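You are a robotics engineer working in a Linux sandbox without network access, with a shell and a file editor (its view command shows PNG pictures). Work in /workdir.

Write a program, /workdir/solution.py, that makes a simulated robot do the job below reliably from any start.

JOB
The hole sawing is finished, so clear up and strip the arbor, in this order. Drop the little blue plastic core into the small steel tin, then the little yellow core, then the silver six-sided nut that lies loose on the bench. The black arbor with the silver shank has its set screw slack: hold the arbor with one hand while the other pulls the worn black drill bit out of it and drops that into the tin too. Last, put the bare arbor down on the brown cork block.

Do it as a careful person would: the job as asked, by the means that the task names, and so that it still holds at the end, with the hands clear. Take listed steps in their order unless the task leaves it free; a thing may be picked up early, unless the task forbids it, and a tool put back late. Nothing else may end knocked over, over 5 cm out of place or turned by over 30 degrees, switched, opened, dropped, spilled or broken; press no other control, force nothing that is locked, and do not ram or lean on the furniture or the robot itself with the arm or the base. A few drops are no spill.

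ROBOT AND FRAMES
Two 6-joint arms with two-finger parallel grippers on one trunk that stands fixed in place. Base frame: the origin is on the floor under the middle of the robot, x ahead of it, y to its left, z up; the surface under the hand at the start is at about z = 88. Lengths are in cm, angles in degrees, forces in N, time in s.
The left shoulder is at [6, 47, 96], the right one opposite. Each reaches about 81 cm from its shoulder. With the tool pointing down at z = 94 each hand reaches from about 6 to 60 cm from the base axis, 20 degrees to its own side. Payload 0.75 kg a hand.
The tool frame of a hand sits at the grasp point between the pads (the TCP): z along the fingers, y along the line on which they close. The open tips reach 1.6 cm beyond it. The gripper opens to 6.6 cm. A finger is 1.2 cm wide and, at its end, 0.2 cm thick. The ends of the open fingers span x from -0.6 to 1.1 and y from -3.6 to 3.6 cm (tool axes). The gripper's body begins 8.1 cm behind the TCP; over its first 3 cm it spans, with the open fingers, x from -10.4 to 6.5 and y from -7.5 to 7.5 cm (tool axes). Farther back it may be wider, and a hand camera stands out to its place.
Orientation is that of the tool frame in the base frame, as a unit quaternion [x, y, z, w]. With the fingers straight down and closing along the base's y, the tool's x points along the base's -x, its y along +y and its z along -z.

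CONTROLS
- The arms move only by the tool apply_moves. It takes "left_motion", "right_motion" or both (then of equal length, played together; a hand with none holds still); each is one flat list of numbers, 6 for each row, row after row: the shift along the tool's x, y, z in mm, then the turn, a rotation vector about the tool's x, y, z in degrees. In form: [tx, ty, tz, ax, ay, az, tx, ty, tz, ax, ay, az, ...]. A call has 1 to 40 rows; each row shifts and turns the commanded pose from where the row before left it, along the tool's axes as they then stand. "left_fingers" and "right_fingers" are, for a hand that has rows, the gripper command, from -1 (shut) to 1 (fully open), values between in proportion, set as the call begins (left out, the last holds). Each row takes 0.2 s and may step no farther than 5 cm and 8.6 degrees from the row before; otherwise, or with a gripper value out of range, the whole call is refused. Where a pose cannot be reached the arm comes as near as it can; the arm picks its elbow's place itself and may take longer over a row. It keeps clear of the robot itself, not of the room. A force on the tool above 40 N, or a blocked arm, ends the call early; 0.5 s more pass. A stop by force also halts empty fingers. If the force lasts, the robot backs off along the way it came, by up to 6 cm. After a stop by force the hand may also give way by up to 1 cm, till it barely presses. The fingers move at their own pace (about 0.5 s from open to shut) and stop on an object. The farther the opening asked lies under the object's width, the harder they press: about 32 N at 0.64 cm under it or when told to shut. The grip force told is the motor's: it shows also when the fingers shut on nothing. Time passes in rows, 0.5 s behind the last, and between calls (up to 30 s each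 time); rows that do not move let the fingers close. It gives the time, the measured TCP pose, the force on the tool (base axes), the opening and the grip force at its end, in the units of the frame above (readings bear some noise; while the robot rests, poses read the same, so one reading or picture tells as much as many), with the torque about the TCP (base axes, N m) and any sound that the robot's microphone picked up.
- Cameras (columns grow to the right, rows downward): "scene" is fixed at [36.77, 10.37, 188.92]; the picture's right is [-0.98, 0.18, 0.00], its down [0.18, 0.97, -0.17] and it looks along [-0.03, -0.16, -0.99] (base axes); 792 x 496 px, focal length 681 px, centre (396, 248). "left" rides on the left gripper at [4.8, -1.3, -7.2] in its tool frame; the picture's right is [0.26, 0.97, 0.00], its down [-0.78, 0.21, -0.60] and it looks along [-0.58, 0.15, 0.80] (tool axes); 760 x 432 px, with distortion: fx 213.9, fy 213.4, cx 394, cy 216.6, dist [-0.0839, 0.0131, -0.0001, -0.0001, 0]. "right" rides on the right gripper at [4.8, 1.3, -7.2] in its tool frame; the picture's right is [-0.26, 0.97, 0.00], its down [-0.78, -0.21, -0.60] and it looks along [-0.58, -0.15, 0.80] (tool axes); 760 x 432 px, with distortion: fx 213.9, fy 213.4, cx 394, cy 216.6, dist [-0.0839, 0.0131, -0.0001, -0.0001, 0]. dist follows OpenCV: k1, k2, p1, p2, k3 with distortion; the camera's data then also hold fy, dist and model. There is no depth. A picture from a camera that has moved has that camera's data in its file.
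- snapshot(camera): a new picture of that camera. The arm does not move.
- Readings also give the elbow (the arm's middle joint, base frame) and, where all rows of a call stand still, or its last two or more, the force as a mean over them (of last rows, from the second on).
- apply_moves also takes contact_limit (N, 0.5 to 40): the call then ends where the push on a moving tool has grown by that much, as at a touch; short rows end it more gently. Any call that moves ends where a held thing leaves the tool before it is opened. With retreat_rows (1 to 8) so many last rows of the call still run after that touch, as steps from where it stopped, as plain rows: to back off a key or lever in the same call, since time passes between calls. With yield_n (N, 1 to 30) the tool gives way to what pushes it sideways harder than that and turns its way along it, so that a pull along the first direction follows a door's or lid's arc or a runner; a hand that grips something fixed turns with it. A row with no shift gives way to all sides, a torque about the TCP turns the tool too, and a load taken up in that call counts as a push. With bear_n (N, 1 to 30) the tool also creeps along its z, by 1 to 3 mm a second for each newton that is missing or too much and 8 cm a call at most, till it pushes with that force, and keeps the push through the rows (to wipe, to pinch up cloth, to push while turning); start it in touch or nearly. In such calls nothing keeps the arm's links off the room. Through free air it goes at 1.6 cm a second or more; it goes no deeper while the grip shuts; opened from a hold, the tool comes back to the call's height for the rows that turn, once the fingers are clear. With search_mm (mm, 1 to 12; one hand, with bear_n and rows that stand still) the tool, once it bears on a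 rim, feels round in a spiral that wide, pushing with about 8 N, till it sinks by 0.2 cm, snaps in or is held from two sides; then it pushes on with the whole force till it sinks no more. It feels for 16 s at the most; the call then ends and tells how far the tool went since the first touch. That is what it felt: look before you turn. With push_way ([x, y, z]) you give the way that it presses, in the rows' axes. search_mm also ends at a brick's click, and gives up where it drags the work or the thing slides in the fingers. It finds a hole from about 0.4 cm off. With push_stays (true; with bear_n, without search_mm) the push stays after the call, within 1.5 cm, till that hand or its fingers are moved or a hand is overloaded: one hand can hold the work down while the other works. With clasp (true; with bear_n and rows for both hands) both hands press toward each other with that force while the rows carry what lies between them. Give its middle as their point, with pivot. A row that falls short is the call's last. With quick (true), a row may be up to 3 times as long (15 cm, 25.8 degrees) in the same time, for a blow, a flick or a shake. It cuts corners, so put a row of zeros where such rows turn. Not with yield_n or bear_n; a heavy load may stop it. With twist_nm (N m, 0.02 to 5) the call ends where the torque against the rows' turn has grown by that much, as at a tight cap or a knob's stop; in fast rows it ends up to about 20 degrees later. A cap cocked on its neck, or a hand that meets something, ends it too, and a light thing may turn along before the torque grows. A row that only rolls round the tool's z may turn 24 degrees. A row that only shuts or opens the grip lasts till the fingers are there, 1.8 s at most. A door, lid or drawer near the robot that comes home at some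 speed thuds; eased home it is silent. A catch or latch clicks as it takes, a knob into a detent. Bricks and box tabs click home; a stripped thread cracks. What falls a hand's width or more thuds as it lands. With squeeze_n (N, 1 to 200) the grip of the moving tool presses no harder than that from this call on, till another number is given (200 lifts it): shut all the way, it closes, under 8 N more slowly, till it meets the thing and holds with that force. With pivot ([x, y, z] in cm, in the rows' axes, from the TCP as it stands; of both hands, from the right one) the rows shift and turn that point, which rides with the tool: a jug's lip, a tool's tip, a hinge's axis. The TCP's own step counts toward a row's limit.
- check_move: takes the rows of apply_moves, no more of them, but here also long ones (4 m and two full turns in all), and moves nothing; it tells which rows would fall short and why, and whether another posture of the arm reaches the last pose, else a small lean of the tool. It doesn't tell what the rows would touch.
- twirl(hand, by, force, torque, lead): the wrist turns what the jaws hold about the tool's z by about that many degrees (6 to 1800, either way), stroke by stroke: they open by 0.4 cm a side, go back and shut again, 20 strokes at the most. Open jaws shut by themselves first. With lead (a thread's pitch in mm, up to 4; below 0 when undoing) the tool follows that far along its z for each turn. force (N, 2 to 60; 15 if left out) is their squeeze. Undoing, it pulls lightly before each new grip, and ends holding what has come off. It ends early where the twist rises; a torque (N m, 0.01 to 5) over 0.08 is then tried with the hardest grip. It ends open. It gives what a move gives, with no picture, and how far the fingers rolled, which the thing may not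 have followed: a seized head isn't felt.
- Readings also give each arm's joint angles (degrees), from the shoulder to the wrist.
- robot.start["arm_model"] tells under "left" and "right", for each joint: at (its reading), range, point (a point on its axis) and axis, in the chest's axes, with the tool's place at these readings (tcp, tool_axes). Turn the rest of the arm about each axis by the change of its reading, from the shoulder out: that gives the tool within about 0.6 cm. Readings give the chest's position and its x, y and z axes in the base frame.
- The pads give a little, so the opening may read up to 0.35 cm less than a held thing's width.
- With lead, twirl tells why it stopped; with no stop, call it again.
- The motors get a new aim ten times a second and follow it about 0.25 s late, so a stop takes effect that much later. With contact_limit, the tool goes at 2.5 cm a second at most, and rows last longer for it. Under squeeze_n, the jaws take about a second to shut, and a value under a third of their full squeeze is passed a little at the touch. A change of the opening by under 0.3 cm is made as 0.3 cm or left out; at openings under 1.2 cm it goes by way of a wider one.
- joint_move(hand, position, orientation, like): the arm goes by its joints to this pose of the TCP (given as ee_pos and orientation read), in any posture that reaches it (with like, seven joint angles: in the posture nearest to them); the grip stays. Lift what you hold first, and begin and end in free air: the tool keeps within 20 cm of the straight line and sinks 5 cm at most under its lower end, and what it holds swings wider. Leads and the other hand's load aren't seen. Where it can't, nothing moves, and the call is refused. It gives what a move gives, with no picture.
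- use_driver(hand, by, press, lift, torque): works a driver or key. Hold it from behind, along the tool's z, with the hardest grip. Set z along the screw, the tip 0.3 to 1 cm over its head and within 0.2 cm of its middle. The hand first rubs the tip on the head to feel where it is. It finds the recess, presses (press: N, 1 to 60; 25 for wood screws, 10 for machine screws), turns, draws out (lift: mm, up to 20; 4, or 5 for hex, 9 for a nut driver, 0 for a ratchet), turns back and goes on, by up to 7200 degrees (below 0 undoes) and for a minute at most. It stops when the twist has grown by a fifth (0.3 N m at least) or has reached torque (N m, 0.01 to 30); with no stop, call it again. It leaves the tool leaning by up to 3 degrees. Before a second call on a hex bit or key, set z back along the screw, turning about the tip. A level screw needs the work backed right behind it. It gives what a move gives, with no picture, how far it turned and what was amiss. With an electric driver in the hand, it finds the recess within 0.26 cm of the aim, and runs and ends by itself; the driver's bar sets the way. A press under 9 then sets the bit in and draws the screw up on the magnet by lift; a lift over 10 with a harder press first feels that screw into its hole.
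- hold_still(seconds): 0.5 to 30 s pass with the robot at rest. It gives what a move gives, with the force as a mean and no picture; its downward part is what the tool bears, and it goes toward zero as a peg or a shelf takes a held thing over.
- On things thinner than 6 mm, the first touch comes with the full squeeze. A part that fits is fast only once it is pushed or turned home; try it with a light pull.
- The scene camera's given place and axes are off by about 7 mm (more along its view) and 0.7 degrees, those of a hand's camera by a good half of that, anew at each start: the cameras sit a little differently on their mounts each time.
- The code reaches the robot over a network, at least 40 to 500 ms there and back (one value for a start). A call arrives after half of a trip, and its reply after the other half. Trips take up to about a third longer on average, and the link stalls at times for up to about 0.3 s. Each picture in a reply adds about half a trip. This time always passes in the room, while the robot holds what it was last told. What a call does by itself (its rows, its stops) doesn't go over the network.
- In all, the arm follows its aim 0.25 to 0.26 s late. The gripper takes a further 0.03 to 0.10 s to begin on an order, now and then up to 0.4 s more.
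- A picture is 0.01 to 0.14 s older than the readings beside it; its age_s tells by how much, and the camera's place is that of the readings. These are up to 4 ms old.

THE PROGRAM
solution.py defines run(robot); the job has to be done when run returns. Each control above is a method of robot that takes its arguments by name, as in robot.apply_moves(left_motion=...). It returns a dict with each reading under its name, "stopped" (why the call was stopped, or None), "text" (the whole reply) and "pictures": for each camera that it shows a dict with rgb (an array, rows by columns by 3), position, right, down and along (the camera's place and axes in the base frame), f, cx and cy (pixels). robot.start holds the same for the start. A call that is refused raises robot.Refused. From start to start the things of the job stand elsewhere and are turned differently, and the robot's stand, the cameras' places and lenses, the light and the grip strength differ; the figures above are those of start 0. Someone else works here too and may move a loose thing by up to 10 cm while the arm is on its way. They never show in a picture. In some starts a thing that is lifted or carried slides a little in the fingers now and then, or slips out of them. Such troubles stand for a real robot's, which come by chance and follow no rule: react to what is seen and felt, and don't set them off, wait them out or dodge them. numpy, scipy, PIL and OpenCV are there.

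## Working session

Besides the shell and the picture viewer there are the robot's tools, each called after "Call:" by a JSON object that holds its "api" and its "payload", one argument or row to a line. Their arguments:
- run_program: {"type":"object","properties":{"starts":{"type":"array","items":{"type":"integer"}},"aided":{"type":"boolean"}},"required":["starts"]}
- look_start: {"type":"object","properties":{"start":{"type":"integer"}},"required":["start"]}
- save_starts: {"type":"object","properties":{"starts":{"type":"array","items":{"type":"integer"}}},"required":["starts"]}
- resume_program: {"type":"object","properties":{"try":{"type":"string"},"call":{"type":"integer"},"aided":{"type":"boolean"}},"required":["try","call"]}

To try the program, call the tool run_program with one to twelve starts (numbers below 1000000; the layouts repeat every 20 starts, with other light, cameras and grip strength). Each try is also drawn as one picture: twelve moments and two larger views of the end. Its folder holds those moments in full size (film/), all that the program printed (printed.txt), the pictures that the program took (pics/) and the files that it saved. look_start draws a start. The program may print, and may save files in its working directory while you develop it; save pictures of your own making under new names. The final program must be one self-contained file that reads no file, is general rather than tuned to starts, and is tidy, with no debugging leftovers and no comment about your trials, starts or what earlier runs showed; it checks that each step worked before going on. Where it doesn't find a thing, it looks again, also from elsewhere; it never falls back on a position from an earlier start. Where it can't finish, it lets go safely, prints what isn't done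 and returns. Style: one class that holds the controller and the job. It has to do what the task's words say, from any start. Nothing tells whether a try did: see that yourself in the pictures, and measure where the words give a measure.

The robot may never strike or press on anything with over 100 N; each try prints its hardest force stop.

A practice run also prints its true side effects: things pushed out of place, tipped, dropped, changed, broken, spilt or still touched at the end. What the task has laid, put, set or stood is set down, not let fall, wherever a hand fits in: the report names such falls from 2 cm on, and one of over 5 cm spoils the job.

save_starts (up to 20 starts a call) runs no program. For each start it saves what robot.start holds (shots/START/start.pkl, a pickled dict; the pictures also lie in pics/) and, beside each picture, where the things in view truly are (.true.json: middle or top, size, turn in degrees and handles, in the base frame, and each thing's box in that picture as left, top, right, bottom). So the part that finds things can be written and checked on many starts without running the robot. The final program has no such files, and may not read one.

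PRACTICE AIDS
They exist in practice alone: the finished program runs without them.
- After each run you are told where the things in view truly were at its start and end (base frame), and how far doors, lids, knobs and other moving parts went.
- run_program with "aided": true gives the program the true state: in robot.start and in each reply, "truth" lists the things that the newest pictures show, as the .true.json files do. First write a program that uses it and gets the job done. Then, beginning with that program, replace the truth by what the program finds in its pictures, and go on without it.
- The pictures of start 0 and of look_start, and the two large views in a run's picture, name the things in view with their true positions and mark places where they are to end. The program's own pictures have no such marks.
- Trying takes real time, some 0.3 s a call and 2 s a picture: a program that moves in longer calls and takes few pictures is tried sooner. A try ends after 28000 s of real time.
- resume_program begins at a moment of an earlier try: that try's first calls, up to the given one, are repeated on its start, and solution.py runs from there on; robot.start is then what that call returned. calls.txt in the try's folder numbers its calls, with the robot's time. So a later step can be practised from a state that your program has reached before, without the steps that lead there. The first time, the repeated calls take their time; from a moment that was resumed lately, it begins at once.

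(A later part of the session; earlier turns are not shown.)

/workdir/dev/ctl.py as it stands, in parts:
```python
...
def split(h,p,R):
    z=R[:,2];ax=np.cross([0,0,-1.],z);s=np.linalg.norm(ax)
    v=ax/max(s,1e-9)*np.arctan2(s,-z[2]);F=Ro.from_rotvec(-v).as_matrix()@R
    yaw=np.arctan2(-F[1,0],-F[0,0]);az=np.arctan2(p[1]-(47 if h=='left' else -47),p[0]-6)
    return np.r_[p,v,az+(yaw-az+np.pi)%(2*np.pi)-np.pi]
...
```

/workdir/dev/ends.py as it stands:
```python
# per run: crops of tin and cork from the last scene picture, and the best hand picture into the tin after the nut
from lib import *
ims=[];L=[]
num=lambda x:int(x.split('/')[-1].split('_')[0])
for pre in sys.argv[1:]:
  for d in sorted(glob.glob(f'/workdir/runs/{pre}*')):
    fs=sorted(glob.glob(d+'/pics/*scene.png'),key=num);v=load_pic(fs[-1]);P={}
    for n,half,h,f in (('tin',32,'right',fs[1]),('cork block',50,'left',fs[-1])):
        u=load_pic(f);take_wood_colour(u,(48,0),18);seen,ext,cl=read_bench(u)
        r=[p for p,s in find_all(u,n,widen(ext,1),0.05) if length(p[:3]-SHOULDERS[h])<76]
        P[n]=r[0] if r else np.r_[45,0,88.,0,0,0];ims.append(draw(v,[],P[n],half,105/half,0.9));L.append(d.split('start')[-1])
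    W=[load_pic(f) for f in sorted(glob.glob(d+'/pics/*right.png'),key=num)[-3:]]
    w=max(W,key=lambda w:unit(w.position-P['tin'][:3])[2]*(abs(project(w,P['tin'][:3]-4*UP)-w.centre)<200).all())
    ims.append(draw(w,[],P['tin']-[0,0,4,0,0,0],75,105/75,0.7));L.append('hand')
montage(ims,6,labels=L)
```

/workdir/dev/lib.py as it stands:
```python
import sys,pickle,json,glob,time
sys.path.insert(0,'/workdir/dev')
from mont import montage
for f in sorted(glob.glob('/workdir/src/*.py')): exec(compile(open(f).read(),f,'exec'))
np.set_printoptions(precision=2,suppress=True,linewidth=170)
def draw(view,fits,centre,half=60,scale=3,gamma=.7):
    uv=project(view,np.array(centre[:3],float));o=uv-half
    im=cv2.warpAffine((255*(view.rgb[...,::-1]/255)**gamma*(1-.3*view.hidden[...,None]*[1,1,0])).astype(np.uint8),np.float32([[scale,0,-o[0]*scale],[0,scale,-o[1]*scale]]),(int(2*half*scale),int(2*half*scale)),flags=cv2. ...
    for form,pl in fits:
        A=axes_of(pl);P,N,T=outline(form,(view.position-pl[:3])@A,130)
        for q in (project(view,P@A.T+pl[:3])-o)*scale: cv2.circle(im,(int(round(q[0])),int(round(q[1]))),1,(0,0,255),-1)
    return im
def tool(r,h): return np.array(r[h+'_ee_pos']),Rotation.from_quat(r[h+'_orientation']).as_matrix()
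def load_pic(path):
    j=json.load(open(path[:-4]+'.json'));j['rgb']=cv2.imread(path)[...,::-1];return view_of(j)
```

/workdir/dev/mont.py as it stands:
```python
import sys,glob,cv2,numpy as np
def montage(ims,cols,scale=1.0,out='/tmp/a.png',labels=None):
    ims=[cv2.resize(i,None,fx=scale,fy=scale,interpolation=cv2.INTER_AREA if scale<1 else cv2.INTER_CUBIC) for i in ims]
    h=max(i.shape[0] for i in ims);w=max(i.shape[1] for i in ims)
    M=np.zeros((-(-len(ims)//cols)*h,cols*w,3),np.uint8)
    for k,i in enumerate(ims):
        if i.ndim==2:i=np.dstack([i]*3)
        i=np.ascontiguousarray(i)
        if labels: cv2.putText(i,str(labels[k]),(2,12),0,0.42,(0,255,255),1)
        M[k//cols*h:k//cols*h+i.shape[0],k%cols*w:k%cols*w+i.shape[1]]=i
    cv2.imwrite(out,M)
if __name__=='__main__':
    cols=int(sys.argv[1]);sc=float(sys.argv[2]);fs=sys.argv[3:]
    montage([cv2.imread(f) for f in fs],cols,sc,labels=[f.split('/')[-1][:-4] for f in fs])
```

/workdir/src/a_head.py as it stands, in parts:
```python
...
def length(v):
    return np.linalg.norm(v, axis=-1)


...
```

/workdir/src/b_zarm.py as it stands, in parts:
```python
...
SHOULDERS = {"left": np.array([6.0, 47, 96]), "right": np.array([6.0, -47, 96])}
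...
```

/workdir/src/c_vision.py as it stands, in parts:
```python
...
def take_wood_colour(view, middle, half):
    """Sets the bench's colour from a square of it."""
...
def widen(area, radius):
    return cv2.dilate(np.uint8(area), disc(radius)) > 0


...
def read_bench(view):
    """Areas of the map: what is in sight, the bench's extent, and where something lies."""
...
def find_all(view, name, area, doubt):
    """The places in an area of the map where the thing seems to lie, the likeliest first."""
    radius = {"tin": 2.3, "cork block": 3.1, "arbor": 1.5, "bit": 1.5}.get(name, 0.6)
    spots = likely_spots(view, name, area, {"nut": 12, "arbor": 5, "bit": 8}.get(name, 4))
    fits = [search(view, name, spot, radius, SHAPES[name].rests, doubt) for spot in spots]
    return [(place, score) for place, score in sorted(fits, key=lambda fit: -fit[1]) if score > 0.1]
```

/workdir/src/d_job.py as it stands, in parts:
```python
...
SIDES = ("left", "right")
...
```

View /workdir/runs/020_start112/film.png

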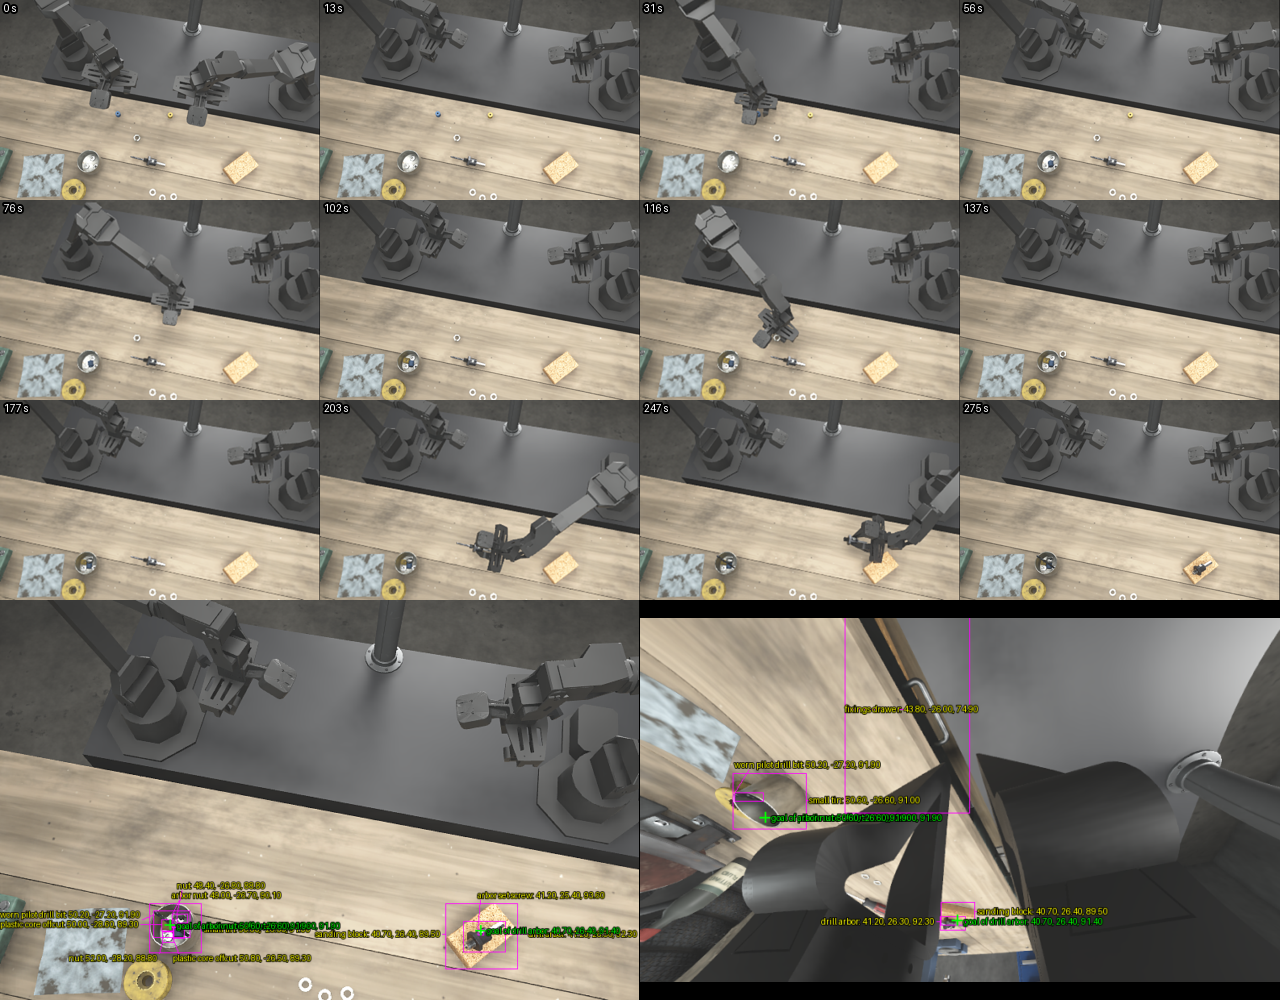

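Call:
{"api": "run_program", "payload": {
  "starts": [113,114,115,116,117,118,119]
}}

```text
start 113: the program ran to its end; ended at 262 s after 172 calls; force stops 0; side effects: none; picture: runs/021_start113/film.png
truly, at the start (base frame, cm): plastic core offcut middle [48.1, -18.9, 89.0], turned -16.0 degrees; small tin middle [54.4, -32.2, 91.0], turned -174.0 degrees; plastic core offcut middle [56.0, -14.2, 89.0], turned -79.0 degrees; arbor nut middle [36.3, 6.2, 88.3], turned 63.0 degrees; drill arbor middle [50.0, -9.0, 89.4], turned 0.0 degrees; worn pilot drill bit middle [50.0, -13.3, 90.2], turned 0.0 degrees; sanding block middle [52.1, 13.6, 89.5], turned -74.0 degrees; press ram middle [65.0, 55.0, 109.9], slid to -0.0 (shut 0.0, open 6.0); press lever middle [72.6, 49.7, 119.3], turned to -0.0 degrees (shut 0.0, open 125.0); nut middle [52.5, -32.4, 88.8], turned -174.0 degrees; nut middle [55.2, -30.5, 88.8], turned -134.0 degrees; white carriage wheel middle [62.0, 29.0, 89.5], turned -90.0 degrees; nut middle [55.5, -33.7, 88.8], turned -154.0 degrees; steel washer middle [60.0, -7.4, 88.1], turned -90.0 degrees; loose bearing's inner race middle [60.0, 19.0, 88.5], turned to -0.0 degrees (shut 0.0, open 360.0); ball bearing middle [60.0, 19.0, 88.5], turned -90.0 degrees
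truly, at the end (base frame, cm): plastic core offcut middle [53.5, -30.2, 89.8], turned -55.0 degrees; small tin middle [54.4, -32.2, 91.0], turned -174.0 degrees; plastic core offcut middle [53.4, -34.0, 89.7], turned -93.0 degrees; arbor nut middle [54.8, -32.3, 89.5], turned 32.0 degrees; drill arbor middle [51.9, 13.3, 92.3], turned 15.0 degrees; worn pilot drill bit middle [54.0, -31.6, 91.5], turned 81.0 degrees; sanding block middle [52.1, 13.6, 89.5], turned -74.0 degrees; arbor set screw middle [52.8, 12.9, 93.6], turned to 540.0 degrees (shut 0.0, open 540.0); nut middle [52.5, -32.4, 88.8], turned -174.0 degrees
truly, parts that move: press ram slides from 0 (shut) to 60 (open) mm: -0 at the start, -0 to -0 on the way, -0 at the end; press lever turns from 0 (shut) to 125 (open) degrees: -0 at the start, -0 to -0 on the way, -0 at the end; loose bearing's inner race turns from 0 (shut) to 360 (open) degrees: -0 at the start, -0 to -0 on the way, -0 at the end; fixings drawer slides from 0 (shut) to 340 (open) mm: 0 at the start, 0 to 0 on the way, 0 at the end; arbor set screw turns from 0 (shut) to 540 (open) degrees: 540 at the start, 540 to 540 on the way, 540 at the end; drill vice handle turns from 0 (shut) to 1800 (open) degrees: 0 at the start, 0 to 0 on the way, 0 at the end; bit drawer slides from 0 (shut) to 340 (open) mm: 0 at the start, 0 to 0 on the way, 0 at the end

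start 114: the program ran to its end; ended at 229 s after 149 calls; force stops 0; side effects: none; picture: runs/021_start114/film.png
truly, at the start (base frame, cm): plastic core offcut middle [23.5, -17.0, 89.0], turned -97.0 degrees; small tin middle [50.0, -24.5, 91.0], turned 165.0 degrees; plastic core offcut middle [40.5, 0.7, 89.0], turned 115.0 degrees; arbor nut middle [24.1, 10.4, 88.3], turned -10.0 degrees; drill arbor middle [45.0, -4.0, 89.4], turned 0.0 degrees; worn pilot drill bit middle [45.0, -8.3, 90.2], turned 0.0 degrees; sanding block middle [34.8, 8.9, 89.5], turned -5.0 degrees; arbor set screw middle [45.0, -4.5, 90.9], turned to 540.0 degrees (shut 0.0, open 540.0); nut middle [50.5, -26.3, 88.8], turned -175.0 degrees; nut middle [51.3, -23.2, 88.8], turned -155.0 degrees; steel washer middle [55.0, 5.0, 88.1], turned -90.0 degrees; steel washer middle [55.0, -2.4, 88.1], turned -90.0 degrees; steel washer middle [56.2, 1.3, 88.1], turned -90.0 degrees; ball bearing middle [55.0, 24.0, 88.5], turned -90.0 degrees; loose bearing's inner race middle [55.0, 24.0, 88.5], turned to -0.0 degrees (shut 0.0, open 360.0); yellow carriage wheel middle [60.0, -29.0, 89.5], turned 0.0 degrees
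truly, at the end (base frame, cm): plastic core offcut middle [50.8, -24.6, 89.3], turned -101.0 degrees; small tin middle [50.0, -24.5, 91.0], turned 165.0 degrees; plastic core offcut middle [48.6, -26.0, 89.3], turned 72.0 degrees; arbor nut middle [49.6, -26.5, 90.1], turned -3.0 degrees; drill arbor middle [34.8, 9.0, 92.3], turned 78.0 degrees; worn pilot drill bit middle [49.4, -24.3, 91.5], turned 127.0 degrees; sanding block middle [34.8, 9.3, 89.5], turned -5.0 degrees; arbor set screw middle [35.6, 9.6, 93.6], turned to 540.0 degrees (shut 0.0, open 540.0); nut middle [48.2, -24.0, 88.8], turned 165.0 degrees; nut middle [50.5, -26.5, 88.8], turned -177.0 degrees; nut middle [51.7, -22.6, 88.8], turned -158.0 degrees; bit drawer middle [43.8, 26.0, 74.9], slid to 0.0 (shut 0.0, open 34.0); fixings drawer middle [43.8, -26.0, 74.9], slid to 0.0 (shut 0.0, open 34.0)
truly, parts that move: arbor set screw turns from 0 (shut) to 540 (open) degrees: 540 at the start, 540 to 540 on the way, 540 at the end; loose bearing's inner race turns from 0 (shut) to 360 (open) degrees: -0 at the start, -0 to -0 on the way, -0 at the end; fixings drawer slides from 0 (shut) to 340 (open) mm: 0 at the start, 0 to 0 on the way, 0 at the end; bit drawer slides from 0 (shut) to 340 (open) mm: 0 at the start, 0 to 0 on the way, 0 at the end

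start 115: the program ran to its end; ended at 293 s after 185 calls; force stops 0; side effects: none; picture: runs/021_start115/film.png
truly, at the start (base frame, cm): plastic core offcut middle [36.0, 2.4, 89.0], turned -6.0 degrees; small tin middle [61.4, -16.2, 91.0], turned -72.0 degrees; plastic core offcut middle [50.2, -2.4, 89.0], turned -156.0 degrees; arbor nut middle [46.1, -1.9, 88.3], turned 5.0 degrees; drill arbor middle [55.0, -4.0, 89.4], turned 0.0 degrees; worn pilot drill bit middle [55.0, -8.3, 90.2], turned 0.0 degrees; sanding block middle [54.9, 11.1, 89.5], turned -164.0 degrees; nut middle [59.5, -15.8, 88.8], turned -32.0 degrees; nut middle [62.0, -18.0, 88.8], turned -72.0 degrees; nut middle [62.7, -14.8, 88.8], turned -52.0 degrees
truly, at the end (base frame, cm): plastic core offcut middle [61.6, -16.4, 89.3], turned -104.0 degrees; small tin middle [61.4, -16.2, 91.0], turned -72.0 degrees; plastic core offcut middle [60.1, -18.0, 89.3], turned -24.0 degrees; arbor nut middle [60.6, -14.2, 89.4], turned -16.0 degrees; drill arbor middle [55.3, 12.0, 92.3], turned 71.0 degrees; worn pilot drill bit middle [60.1, -17.0, 92.5], turned 154.0 degrees; sanding block middle [54.9, 11.1, 89.5], turned -164.0 degrees
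truly, parts that move: fixings drawer slides from 0 (shut) to 340 (open) mm: 0 at the start, 0 to 0 on the way, 0 at the end; loose bearing's inner race turns from 0 (shut) to 360 (open) degrees: -0 at the start, -0 to -0 on the way, -0 at the end; bit drawer slides from 0 (shut) to 340 (open) mm: 0 at the start, 0 to 0 on the way, 0 at the end; arbor set screw turns from 0 (shut) to 540 (open) degrees: 540 at the start, 540 to 540 on the way, 540 at the end; sanding disc turns from 0 (shut) to 360 (open) degrees: 0 at the start, 0 to 0 on the way, 0 at the end
Trying again: the right hand has lost sight of the blue core

start 116: the program ran to its end; ended at 265 s after 174 calls; force stops 0; side effects: none; picture: runs/021_start116/film.png
truly, at the start (base frame, cm): plastic core offcut middle [31.1, -24.0, 89.0], turned -163.0 degrees; small tin middle [49.3, -25.9, 91.0], turned -113.0 degrees; plastic core offcut middle [33.4, -8.3, 89.0], turned -52.0 degrees; arbor nut middle [29.0, 0.8, 88.3], turned 93.0 degrees; drill arbor middle [45.0, -9.0, 89.4], turned 0.0 degrees; worn pilot drill bit middle [45.0, -13.3, 90.2], turned 0.0 degrees; sanding block middle [34.3, 23.1, 89.5], turned 31.0 degrees; arbor set screw middle [45.0, -9.5, 90.9], turned to 540.0 degrees (shut 0.0, open 540.0); nut middle [48.2, -24.4, 88.8], turned -73.0 degrees; nut middle [48.5, -27.7, 88.8], turned -113.0 degrees; nut middle [51.2, -25.7, 88.8], turned -93.0 degrees; steel washer middle [55.0, 0.0, 88.1], turned -90.0 degrees; steel washer middle [55.0, -7.4, 88.1], turned -90.0 degrees; steel washer middle [56.2, -3.7, 88.1], turned -90.0 degrees; ball bearing middle [55.0, 19.0, 88.5], turned -90.0 degrees; loose bearing's inner race middle [55.0,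 19.0, 88.5], turned to -0.0 degrees (shut 0.0, open 360.0)
truly, at the end (base frame, cm): plastic core offcut middle [49.1, -25.6, 89.3], turned -138.0 degrees; small tin middle [49.3, -25.9, 91.0], turned -113.0 degrees; plastic core offcut middle [47.2, -26.4, 89.3], turned -53.0 degrees; arbor nut middle [50.9, -27.8, 89.6], turned 27.0 degrees; drill arbor middle [34.6, 23.5, 92.3], turned 121.0 degrees; worn pilot drill bit middle [49.1, -26.4, 91.5], turned 90.0 degrees; sanding block middle [34.4, 23.1, 89.5], turned 31.0 degrees; arbor set screw middle [34.8, 24.5, 93.6], turned to 540.0 degrees (shut 0.0, open 540.0); nut middle [48.0, -24.1, 88.8], turned -77.0 degrees; nut middle [48.5, -27.8, 88.8], turned -114.0 degrees; nut middle [51.6, -25.4, 88.8], turned -94.0 degrees; bit drawer middle [43.8, 21.0, 74.9], slid to 0.0 (shut 0.0, open 34.0)
truly, parts that move: arbor set screw turns from 0 (shut) to 540 (open) degrees: 540 at the start, 540 to 540 on the way, 540 at the end; loose bearing's inner race turns from 0 (shut) to 360 (open) degrees: -0 at the start, -0 to -0 on the way, -0 at the end; fixings drawer slides from 0 (shut) to 340 (open) mm: 0 at the start, 0 to 0 on the way, 0 at the end; bit drawer slides from 0 (shut) to 340 (open) mm: 0 at the start, 0 to 0 on the way, 0 at the end; fitted bearing's inner race turns from 0 (shut) to 360 (open) degrees: -0 at the start, -0 to -0 on the way, -0 at the end
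Trying again: the right hand has lost sight of the blue core

start 117: the program ran to its end; ended at 242 s after 144 calls; force stops 0; side effects: none; picture: runs/021_start117/film.png
truly, at the start (base frame, cm): plastic core offcut middle [29.8, 3.5, 89.0], turned -96.0 degrees; small tin middle [51.8, -5.8, 91.0], turned 97.0 degrees; plastic core offcut middle [40.6, -0.7, 89.0], turned 60.0 degrees; arbor nut middle [33.1, 13.2, 88.3], turned 15.0 degrees; drill arbor middle [45.0, 6.0, 89.4], turned 0.0 degrees; worn pilot drill bit middle [45.0, 1.7, 90.2], turned 0.0 degrees; sanding block middle [44.2, 25.2, 89.5], turned -99.0 degrees; arbor set screw middle [45.0, 5.5, 90.9], turned to 540.0 degrees (shut 0.0, open 540.0); nut middle [50.3, -6.9, 88.8], turned 117.0 degrees; nut middle [51.6, -3.9, 88.8], turned 97.0 degrees; nut middle [53.5, -6.6, 88.8], turned 137.0 degrees; steel washer middle [55.0, 15.0, 88.1], turned -90.0 degrees; steel washer middle [55.0, 7.6, 88.1], turned -90.0 degrees; steel washer middle [56.2, 11.3, 88.1], turned -90.0 degrees; loose bearing's inner race middle [55.0, 34.0, 88.5], turned to -0.0 degrees (shut 0.0, open 360.0); ball bearing middle [55.0, 34.0, 88.5], turned -90.0 degrees
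truly, at the end (base frame, cm): plastic core offcut middle [53.6, -4.5, 89.5], turned 31.0 degrees; small tin middle [51.8, -5.8, 91.0], turned 97.0 degrees; plastic core offcut middle [53.5, -6.9, 90.1], turned 88.0 degrees; arbor nut middle [50.8, -3.9, 89.3], turned 134.0 degrees; drill arbor middle [43.8, 25.2, 92.3], turned 165.0 degrees; worn pilot drill bit middle [52.4, -5.6, 92.8], turned 130.0 degrees; sanding block middle [44.3, 25.2, 89.5], turned -99.0 degrees; arbor set screw middle [43.3, 26.0, 93.6], turned to 540.0 degrees (shut 0.0, open 540.0); nut middle [50.2, -7.0, 88.8], turned 116.0 degrees; fixings drawer middle [43.8, -16.0, 74.9], slid to 0.0 (shut 0.0, open 34.0)
truly, parts that move: arbor set screw turns from 0 (shut) to 540 (open) degrees: 540 at the start, 540 to 540 on the way, 540 at the end; loose bearing's inner race turns from 0 (shut) to 360 (open) degrees: -0 at the start, -0 to -0 on the way, -0 at the end; fixings drawer slides from 0 (shut) to 340 (open) mm: 0 at the start, 0 to 0 on the way, 0 at the end; bit drawer slides from 0 (shut) to 340 (open) mm: 0 at the start, 0 to 0 on the way, 0 at the end; drill vice handle turns from 0 (shut) to 1800 (open) degrees: 0 at the start, 0 to 0 on the way, 0 at the end

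start 118: the program ran to its end; ended at 269 s after 172 calls; force stops 0; side effects: none; picture: runs/021_start118/film.png
truly, at the start (base frame, cm): plastic core offcut middle [29.5, -18.0, 89.0], turned -14.0 degrees; small tin middle [51.8, -25.9, 91.0], turned 159.0 degrees; plastic core offcut middle [33.8, -11.2, 89.0], turned -153.0 degrees; arbor nut middle [31.5, 4.9, 88.3], turned -147.0 degrees; drill arbor middle [45.0, -14.0, 89.4], turned 0.0 degrees; worn pilot drill bit middle [45.0, -18.3, 90.2], turned 0.0 degrees; sanding block middle [32.3, 17.3, 89.5], turned 25.0 degrees; arbor set screw middle [45.0, -14.5, 90.9], turned to 540.0 degrees (shut 0.0, open 540.0); nut middle [50.0, -25.2, 88.8], turned 159.0 degrees; nut middle [52.1, -27.8, 88.8], turned 179.0 degrees; nut middle [53.3, -24.7, 88.8], turned -161.0 degrees; steel washer middle [55.0, -12.4, 88.1], turned -90.0 degrees; loose bearing's inner race middle [55.0, 14.0, 88.5], turned to -0.0 degrees (shut 0.0, open 360.0); ball bearing middle [55.0, 14.0, 88.5], turned -90.0 degrees; steel washer middle [55.0, -5.0, 88.1], turned -90.0 degrees; steel washer middle [56.2, -8.7, 88.1], turned -90.0 degrees
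truly, at the end (base frame, cm): plastic core offcut middle [50.4, -25.5, 90.2], turned -44.0 degrees; small tin middle [51.8, -25.9, 91.0], turned 159.0 degrees; plastic core offcut middle [51.1, -27.8, 90.2], turned -66.0 degrees; arbor nut middle [50.2, -27.2, 91.5], turned 134.0 degrees; drill arbor middle [32.3, 17.9, 92.3], turned 112.0 degrees; worn pilot drill bit middle [51.7, -26.1, 91.8], turned 141.0 degrees; sanding block middle [32.4, 17.2, 89.5], turned 25.0 degrees; arbor set screw middle [32.7, 18.9, 93.6], turned to 540.0 degrees (shut 0.0, open 540.0); nut middle [52.1, -27.8, 88.8], turned 179.0 degrees; nut middle [53.2, -24.8, 88.8], turned -160.0 degrees
truly, parts that move: arbor set screw turns from 0 (shut) to 540 (open) degrees: 540 at the start, 540 to 540 on the way, 540 at the end; loose bearing's inner race turns from 0 (shut) to 360 (open) degrees: -0 at the start, -0 to -0 on the way, -0 at the end; fixings drawer slides from 0 (shut) to 340 (open) mm: 0 at the start, 0 to 0 on the way, 0 at the end; bit drawer slides from 0 (shut) to 340 (open) mm: 0 at the start, 0 to 0 on the way, 0 at the end; sanding disc turns from 0 (shut) to 360 (open) degrees: 0 at the start, 0 to 0 on the way, 0 at the end

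start 119: the program ran to its end; ended at 287 s after 187 calls; force stops 0; side effects: none; picture: runs/021_start119/film.png
truly, at the start (base frame, cm): plastic core offcut middle [35.2, 14.3, 89.0], turned -144.0 degrees; small tin middle [54.9, -13.2, 91.0], turned -89.0 degrees; plastic core offcut middle [47.9, -8.1, 89.0], turned 5.0 degrees; arbor nut middle [47.7, 15.5, 88.3], turned -140.0 degrees; drill arbor middle [50.0, 6.0, 89.4], turned 0.0 degrees; worn pilot drill bit middle [50.0, 1.7, 90.2], turned 0.0 degrees; sanding block middle [34.2, 23.2, 89.5], turned -145.0 degrees; arbor set screw middle [50.0, 5.5, 90.9], turned to 540.0 degrees (shut 0.0, open 540.0); nut middle [53.2, -12.3, 88.8], turned -49.0 degrees; nut middle [54.9, -15.1, 88.8], turned -89.0 degrees; nut middle [56.5, -12.2, 88.8], turned -69.0 degrees; steel washer middle [60.0, 15.0, 88.1], turned -90.0 degrees; steel washer middle [60.0, 7.6, 88.1], turned -90.0 degrees; steel washer middle [61.2, 11.3, 88.1], turned -90.0 degrees; loose bearing's inner race middle [60.0, 34.0, 88.5], turned to -0.0 degrees (shut 0.0, open 360.0); ball bearing middle [60.0, 34.0, 88.5], turned -90.0 degrees
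truly, at the end (base frame, cm): plastic core offcut middle [53.2, -14.3, 89.4], turned 180.0 degrees; small tin middle [54.9, -13.2, 91.0], turned -89.0 degrees; plastic core offcut middle [56.7, -14.1, 89.3], turned 97.0 degrees; arbor nut middle [55.5, -11.3, 89.3], turned 94.0 degrees; drill arbor middle [33.8, 23.4, 92.3], turned 118.0 degrees; worn pilot drill bit middle [53.3, -13.9, 92.6], turned 92.0 degrees; sanding block middle [34.2, 23.2, 89.5], turned -145.0 degrees; arbor set screw middle [34.0, 24.3, 93.6], turned to 540.0 degrees (shut 0.0, open 540.0)
truly, parts that move: arbor set screw turns from 0 (shut) to 540 (open) degrees: 540 at the start, 540 to 540 on the way, 540 at the end; loose bearing's inner race turns from 0 (shut) to 360 (open) degrees: -0 at the start, -0 to -0 on the way, -0 at the end; fixings drawer slides from 0 (shut) to 340 (open) mm: 0 at the start, 0 to 0 on the way, 0 at the end; bit drawer slides from 0 (shut) to 340 (open) mm: 0 at the start, 0 to 0 on the way, 0 at the end; drill vice handle turns from 0 (shut) to 1800 (open) degrees: 0 at the start, 0 to 0 on the way, 0 at the end
Trying again: the right hand has lost sight of the nut
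```

```bash
cd /workdir/dev && export OMP_NUM_THREADS=1 && sed -i '/W=\[load_pic/,/hand/d; s/montage(ims,6/montage(ims,6/' ends.py && cat ends.py | tail -4 && python3 ends.py 020 021; cd ..; for d in runs/019* runs/020* runs/021*; do echo "$d: $(tr '\n' '|' < $d/printed.txt)"; done; cmp solution.py runs/021_start119/solution.py && echo same
```

```text
        u=load_pic(f);take_wood_colour(u,(48,0),18);seen,ext,cl=read_bench(u)
        r=[p for p,s in find_all(u,n,widen(ext,1),0.05) if length(p[:3]-SHOULDERS[h])<76]
        P[n]=r[0] if r else np.r_[45,0,88.,0,0,0];ims.append(draw(v,[],P[n],half,105/half,0.9));L.append(d.split('start')[-1])
montage(ims,6,labels=L)
runs/019_start100: Trying again: the right hand has lost sight of the blue core|
runs/019_start101: 
runs/019_start102: 
runs/019_start103: 
runs/019_start104: Trying again: the right hand has lost sight of the blue core|
runs/019_start105: 
runs/020_start106: Trying again: the right hand has lost sight of the yellow core|
runs/020_start107: 
runs/020_start108: 
runs/020_start109: 
runs/020_start110: 
runs/020_start111: 
runs/020_start112: The nut slipped out of the right hand.|Trying again: the right hand is empty|
runs/021_start113: 
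runs/021_start114: 
runs/021_start115: Trying again: the right hand has lost sight of the blue core|
runs/021_start116: Trying again: the right hand has lost sight of the blue core|
runs/021_start117: 
runs/021_start118: 
runs/021_start119: Trying again: the right hand has lost sight of the nut|
same
```

View /tmp/a.png

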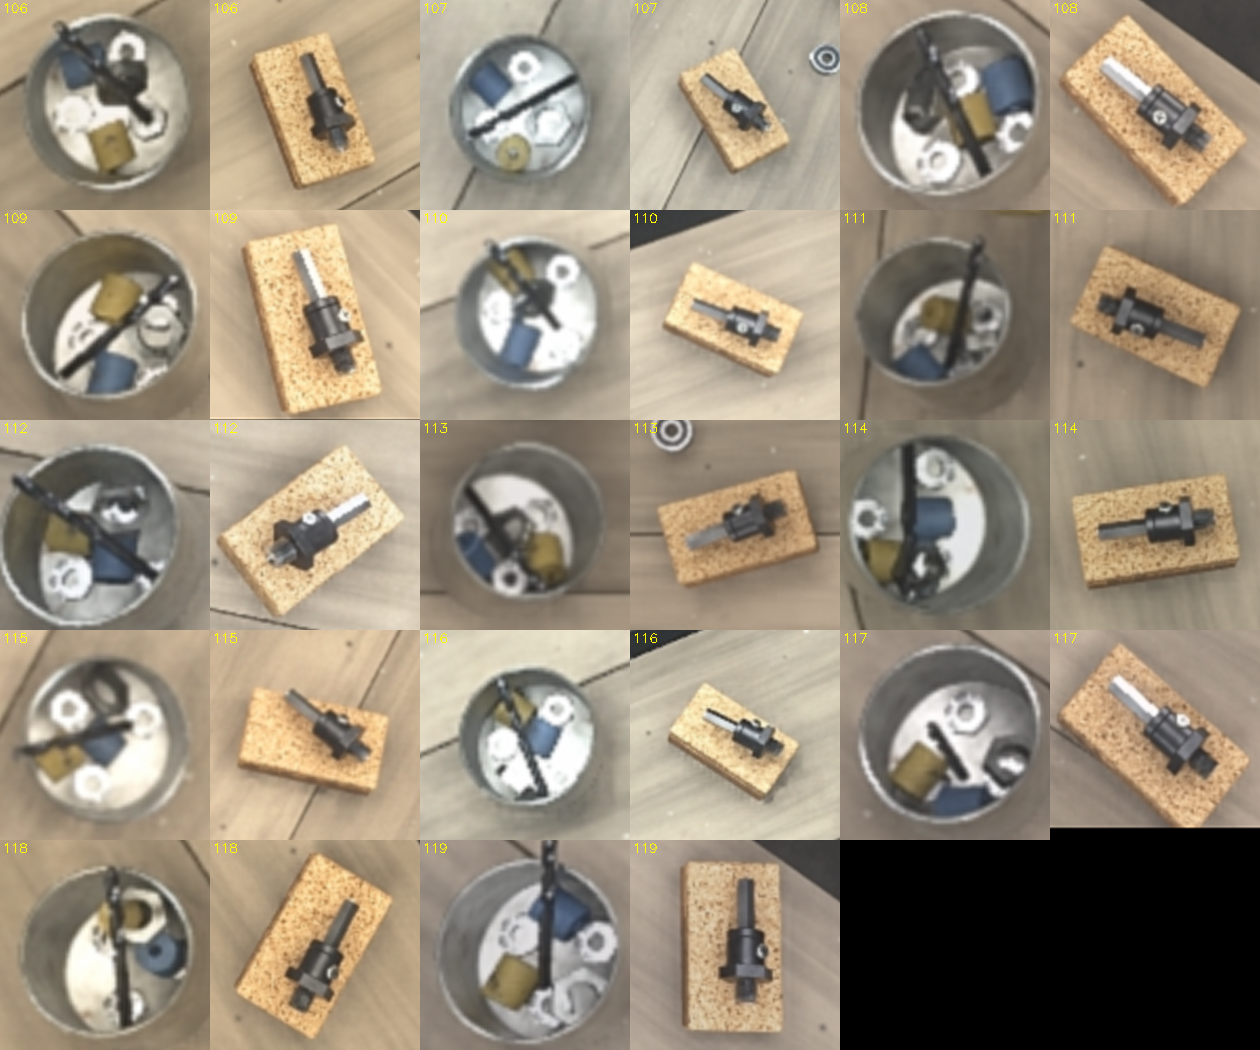

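```bash
cd /workdir/dev && export OMP_NUM_THREADS=1 && python3 - <<'E'
from lib import *
num=lambda x:int(x.split('/')[-1].split('_')[0])
for d,n in (('019_start100','blue core'),('019_start104','blue core'),('020_start106','yellow core'),('021_start115','blue core'),('021_start116','blue core'),('021_start119','nut')):
    out=[]
    for f in sorted(glob.glob(f'/workdir/runs/{d}/pics/*scene.png'),key=num)[1:9]:
        v=load_pic(f);take_wood_colour(v,(48,0),18);seen,ext,cl=read_bench(v)
        r=[(p,s) for p,s in find_all(v,n,widen(ext,1),0.05) if s>0.6 and min(length(p[:3]-SHOULDERS[h]) for h in SIDES)<72]
        if r: out.append((num(f),r[0][0][:2].round(1).tolist()))
    print(d,n,out)
E
```

```text
019_start100 blue core [(7, [35.9, -11.9]), (8, [35.9, -11.9]), (18, [35.7, -17.8])]
019_start104 blue core [(7, [22.4, -9.2]), (8, [22.4, -9.2]), (18, [27.8, -13.2])]
020_start106 yellow core [(7, [45.0, 3.3]), (8, [45.0, 3.3]), (42, [45.0, 3.3]), (43, [45.0, 3.3]), (53, [38.5, 0.7])]
021_start115 blue core [(7, [35.7, 3.4]), (8, [35.7, 3.5]), (18, [37.1, 10.3])]
021_start116 blue core [(7, [30.6, -25.1]), (8, [30.6, -25.1]), (18, [26.0, -27.6])]
021_start119 nut [(7, [49.2, 15.7]), (8, [49.2, 15.7]), (40, [49.2, 15.7]), (41, [49.2, 15.7]), (75, [49.2, 15.7]), (76, [49.2, 15.7]), (113, [41.4, 8.9]), (122, [35.6, 13.5])]
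```

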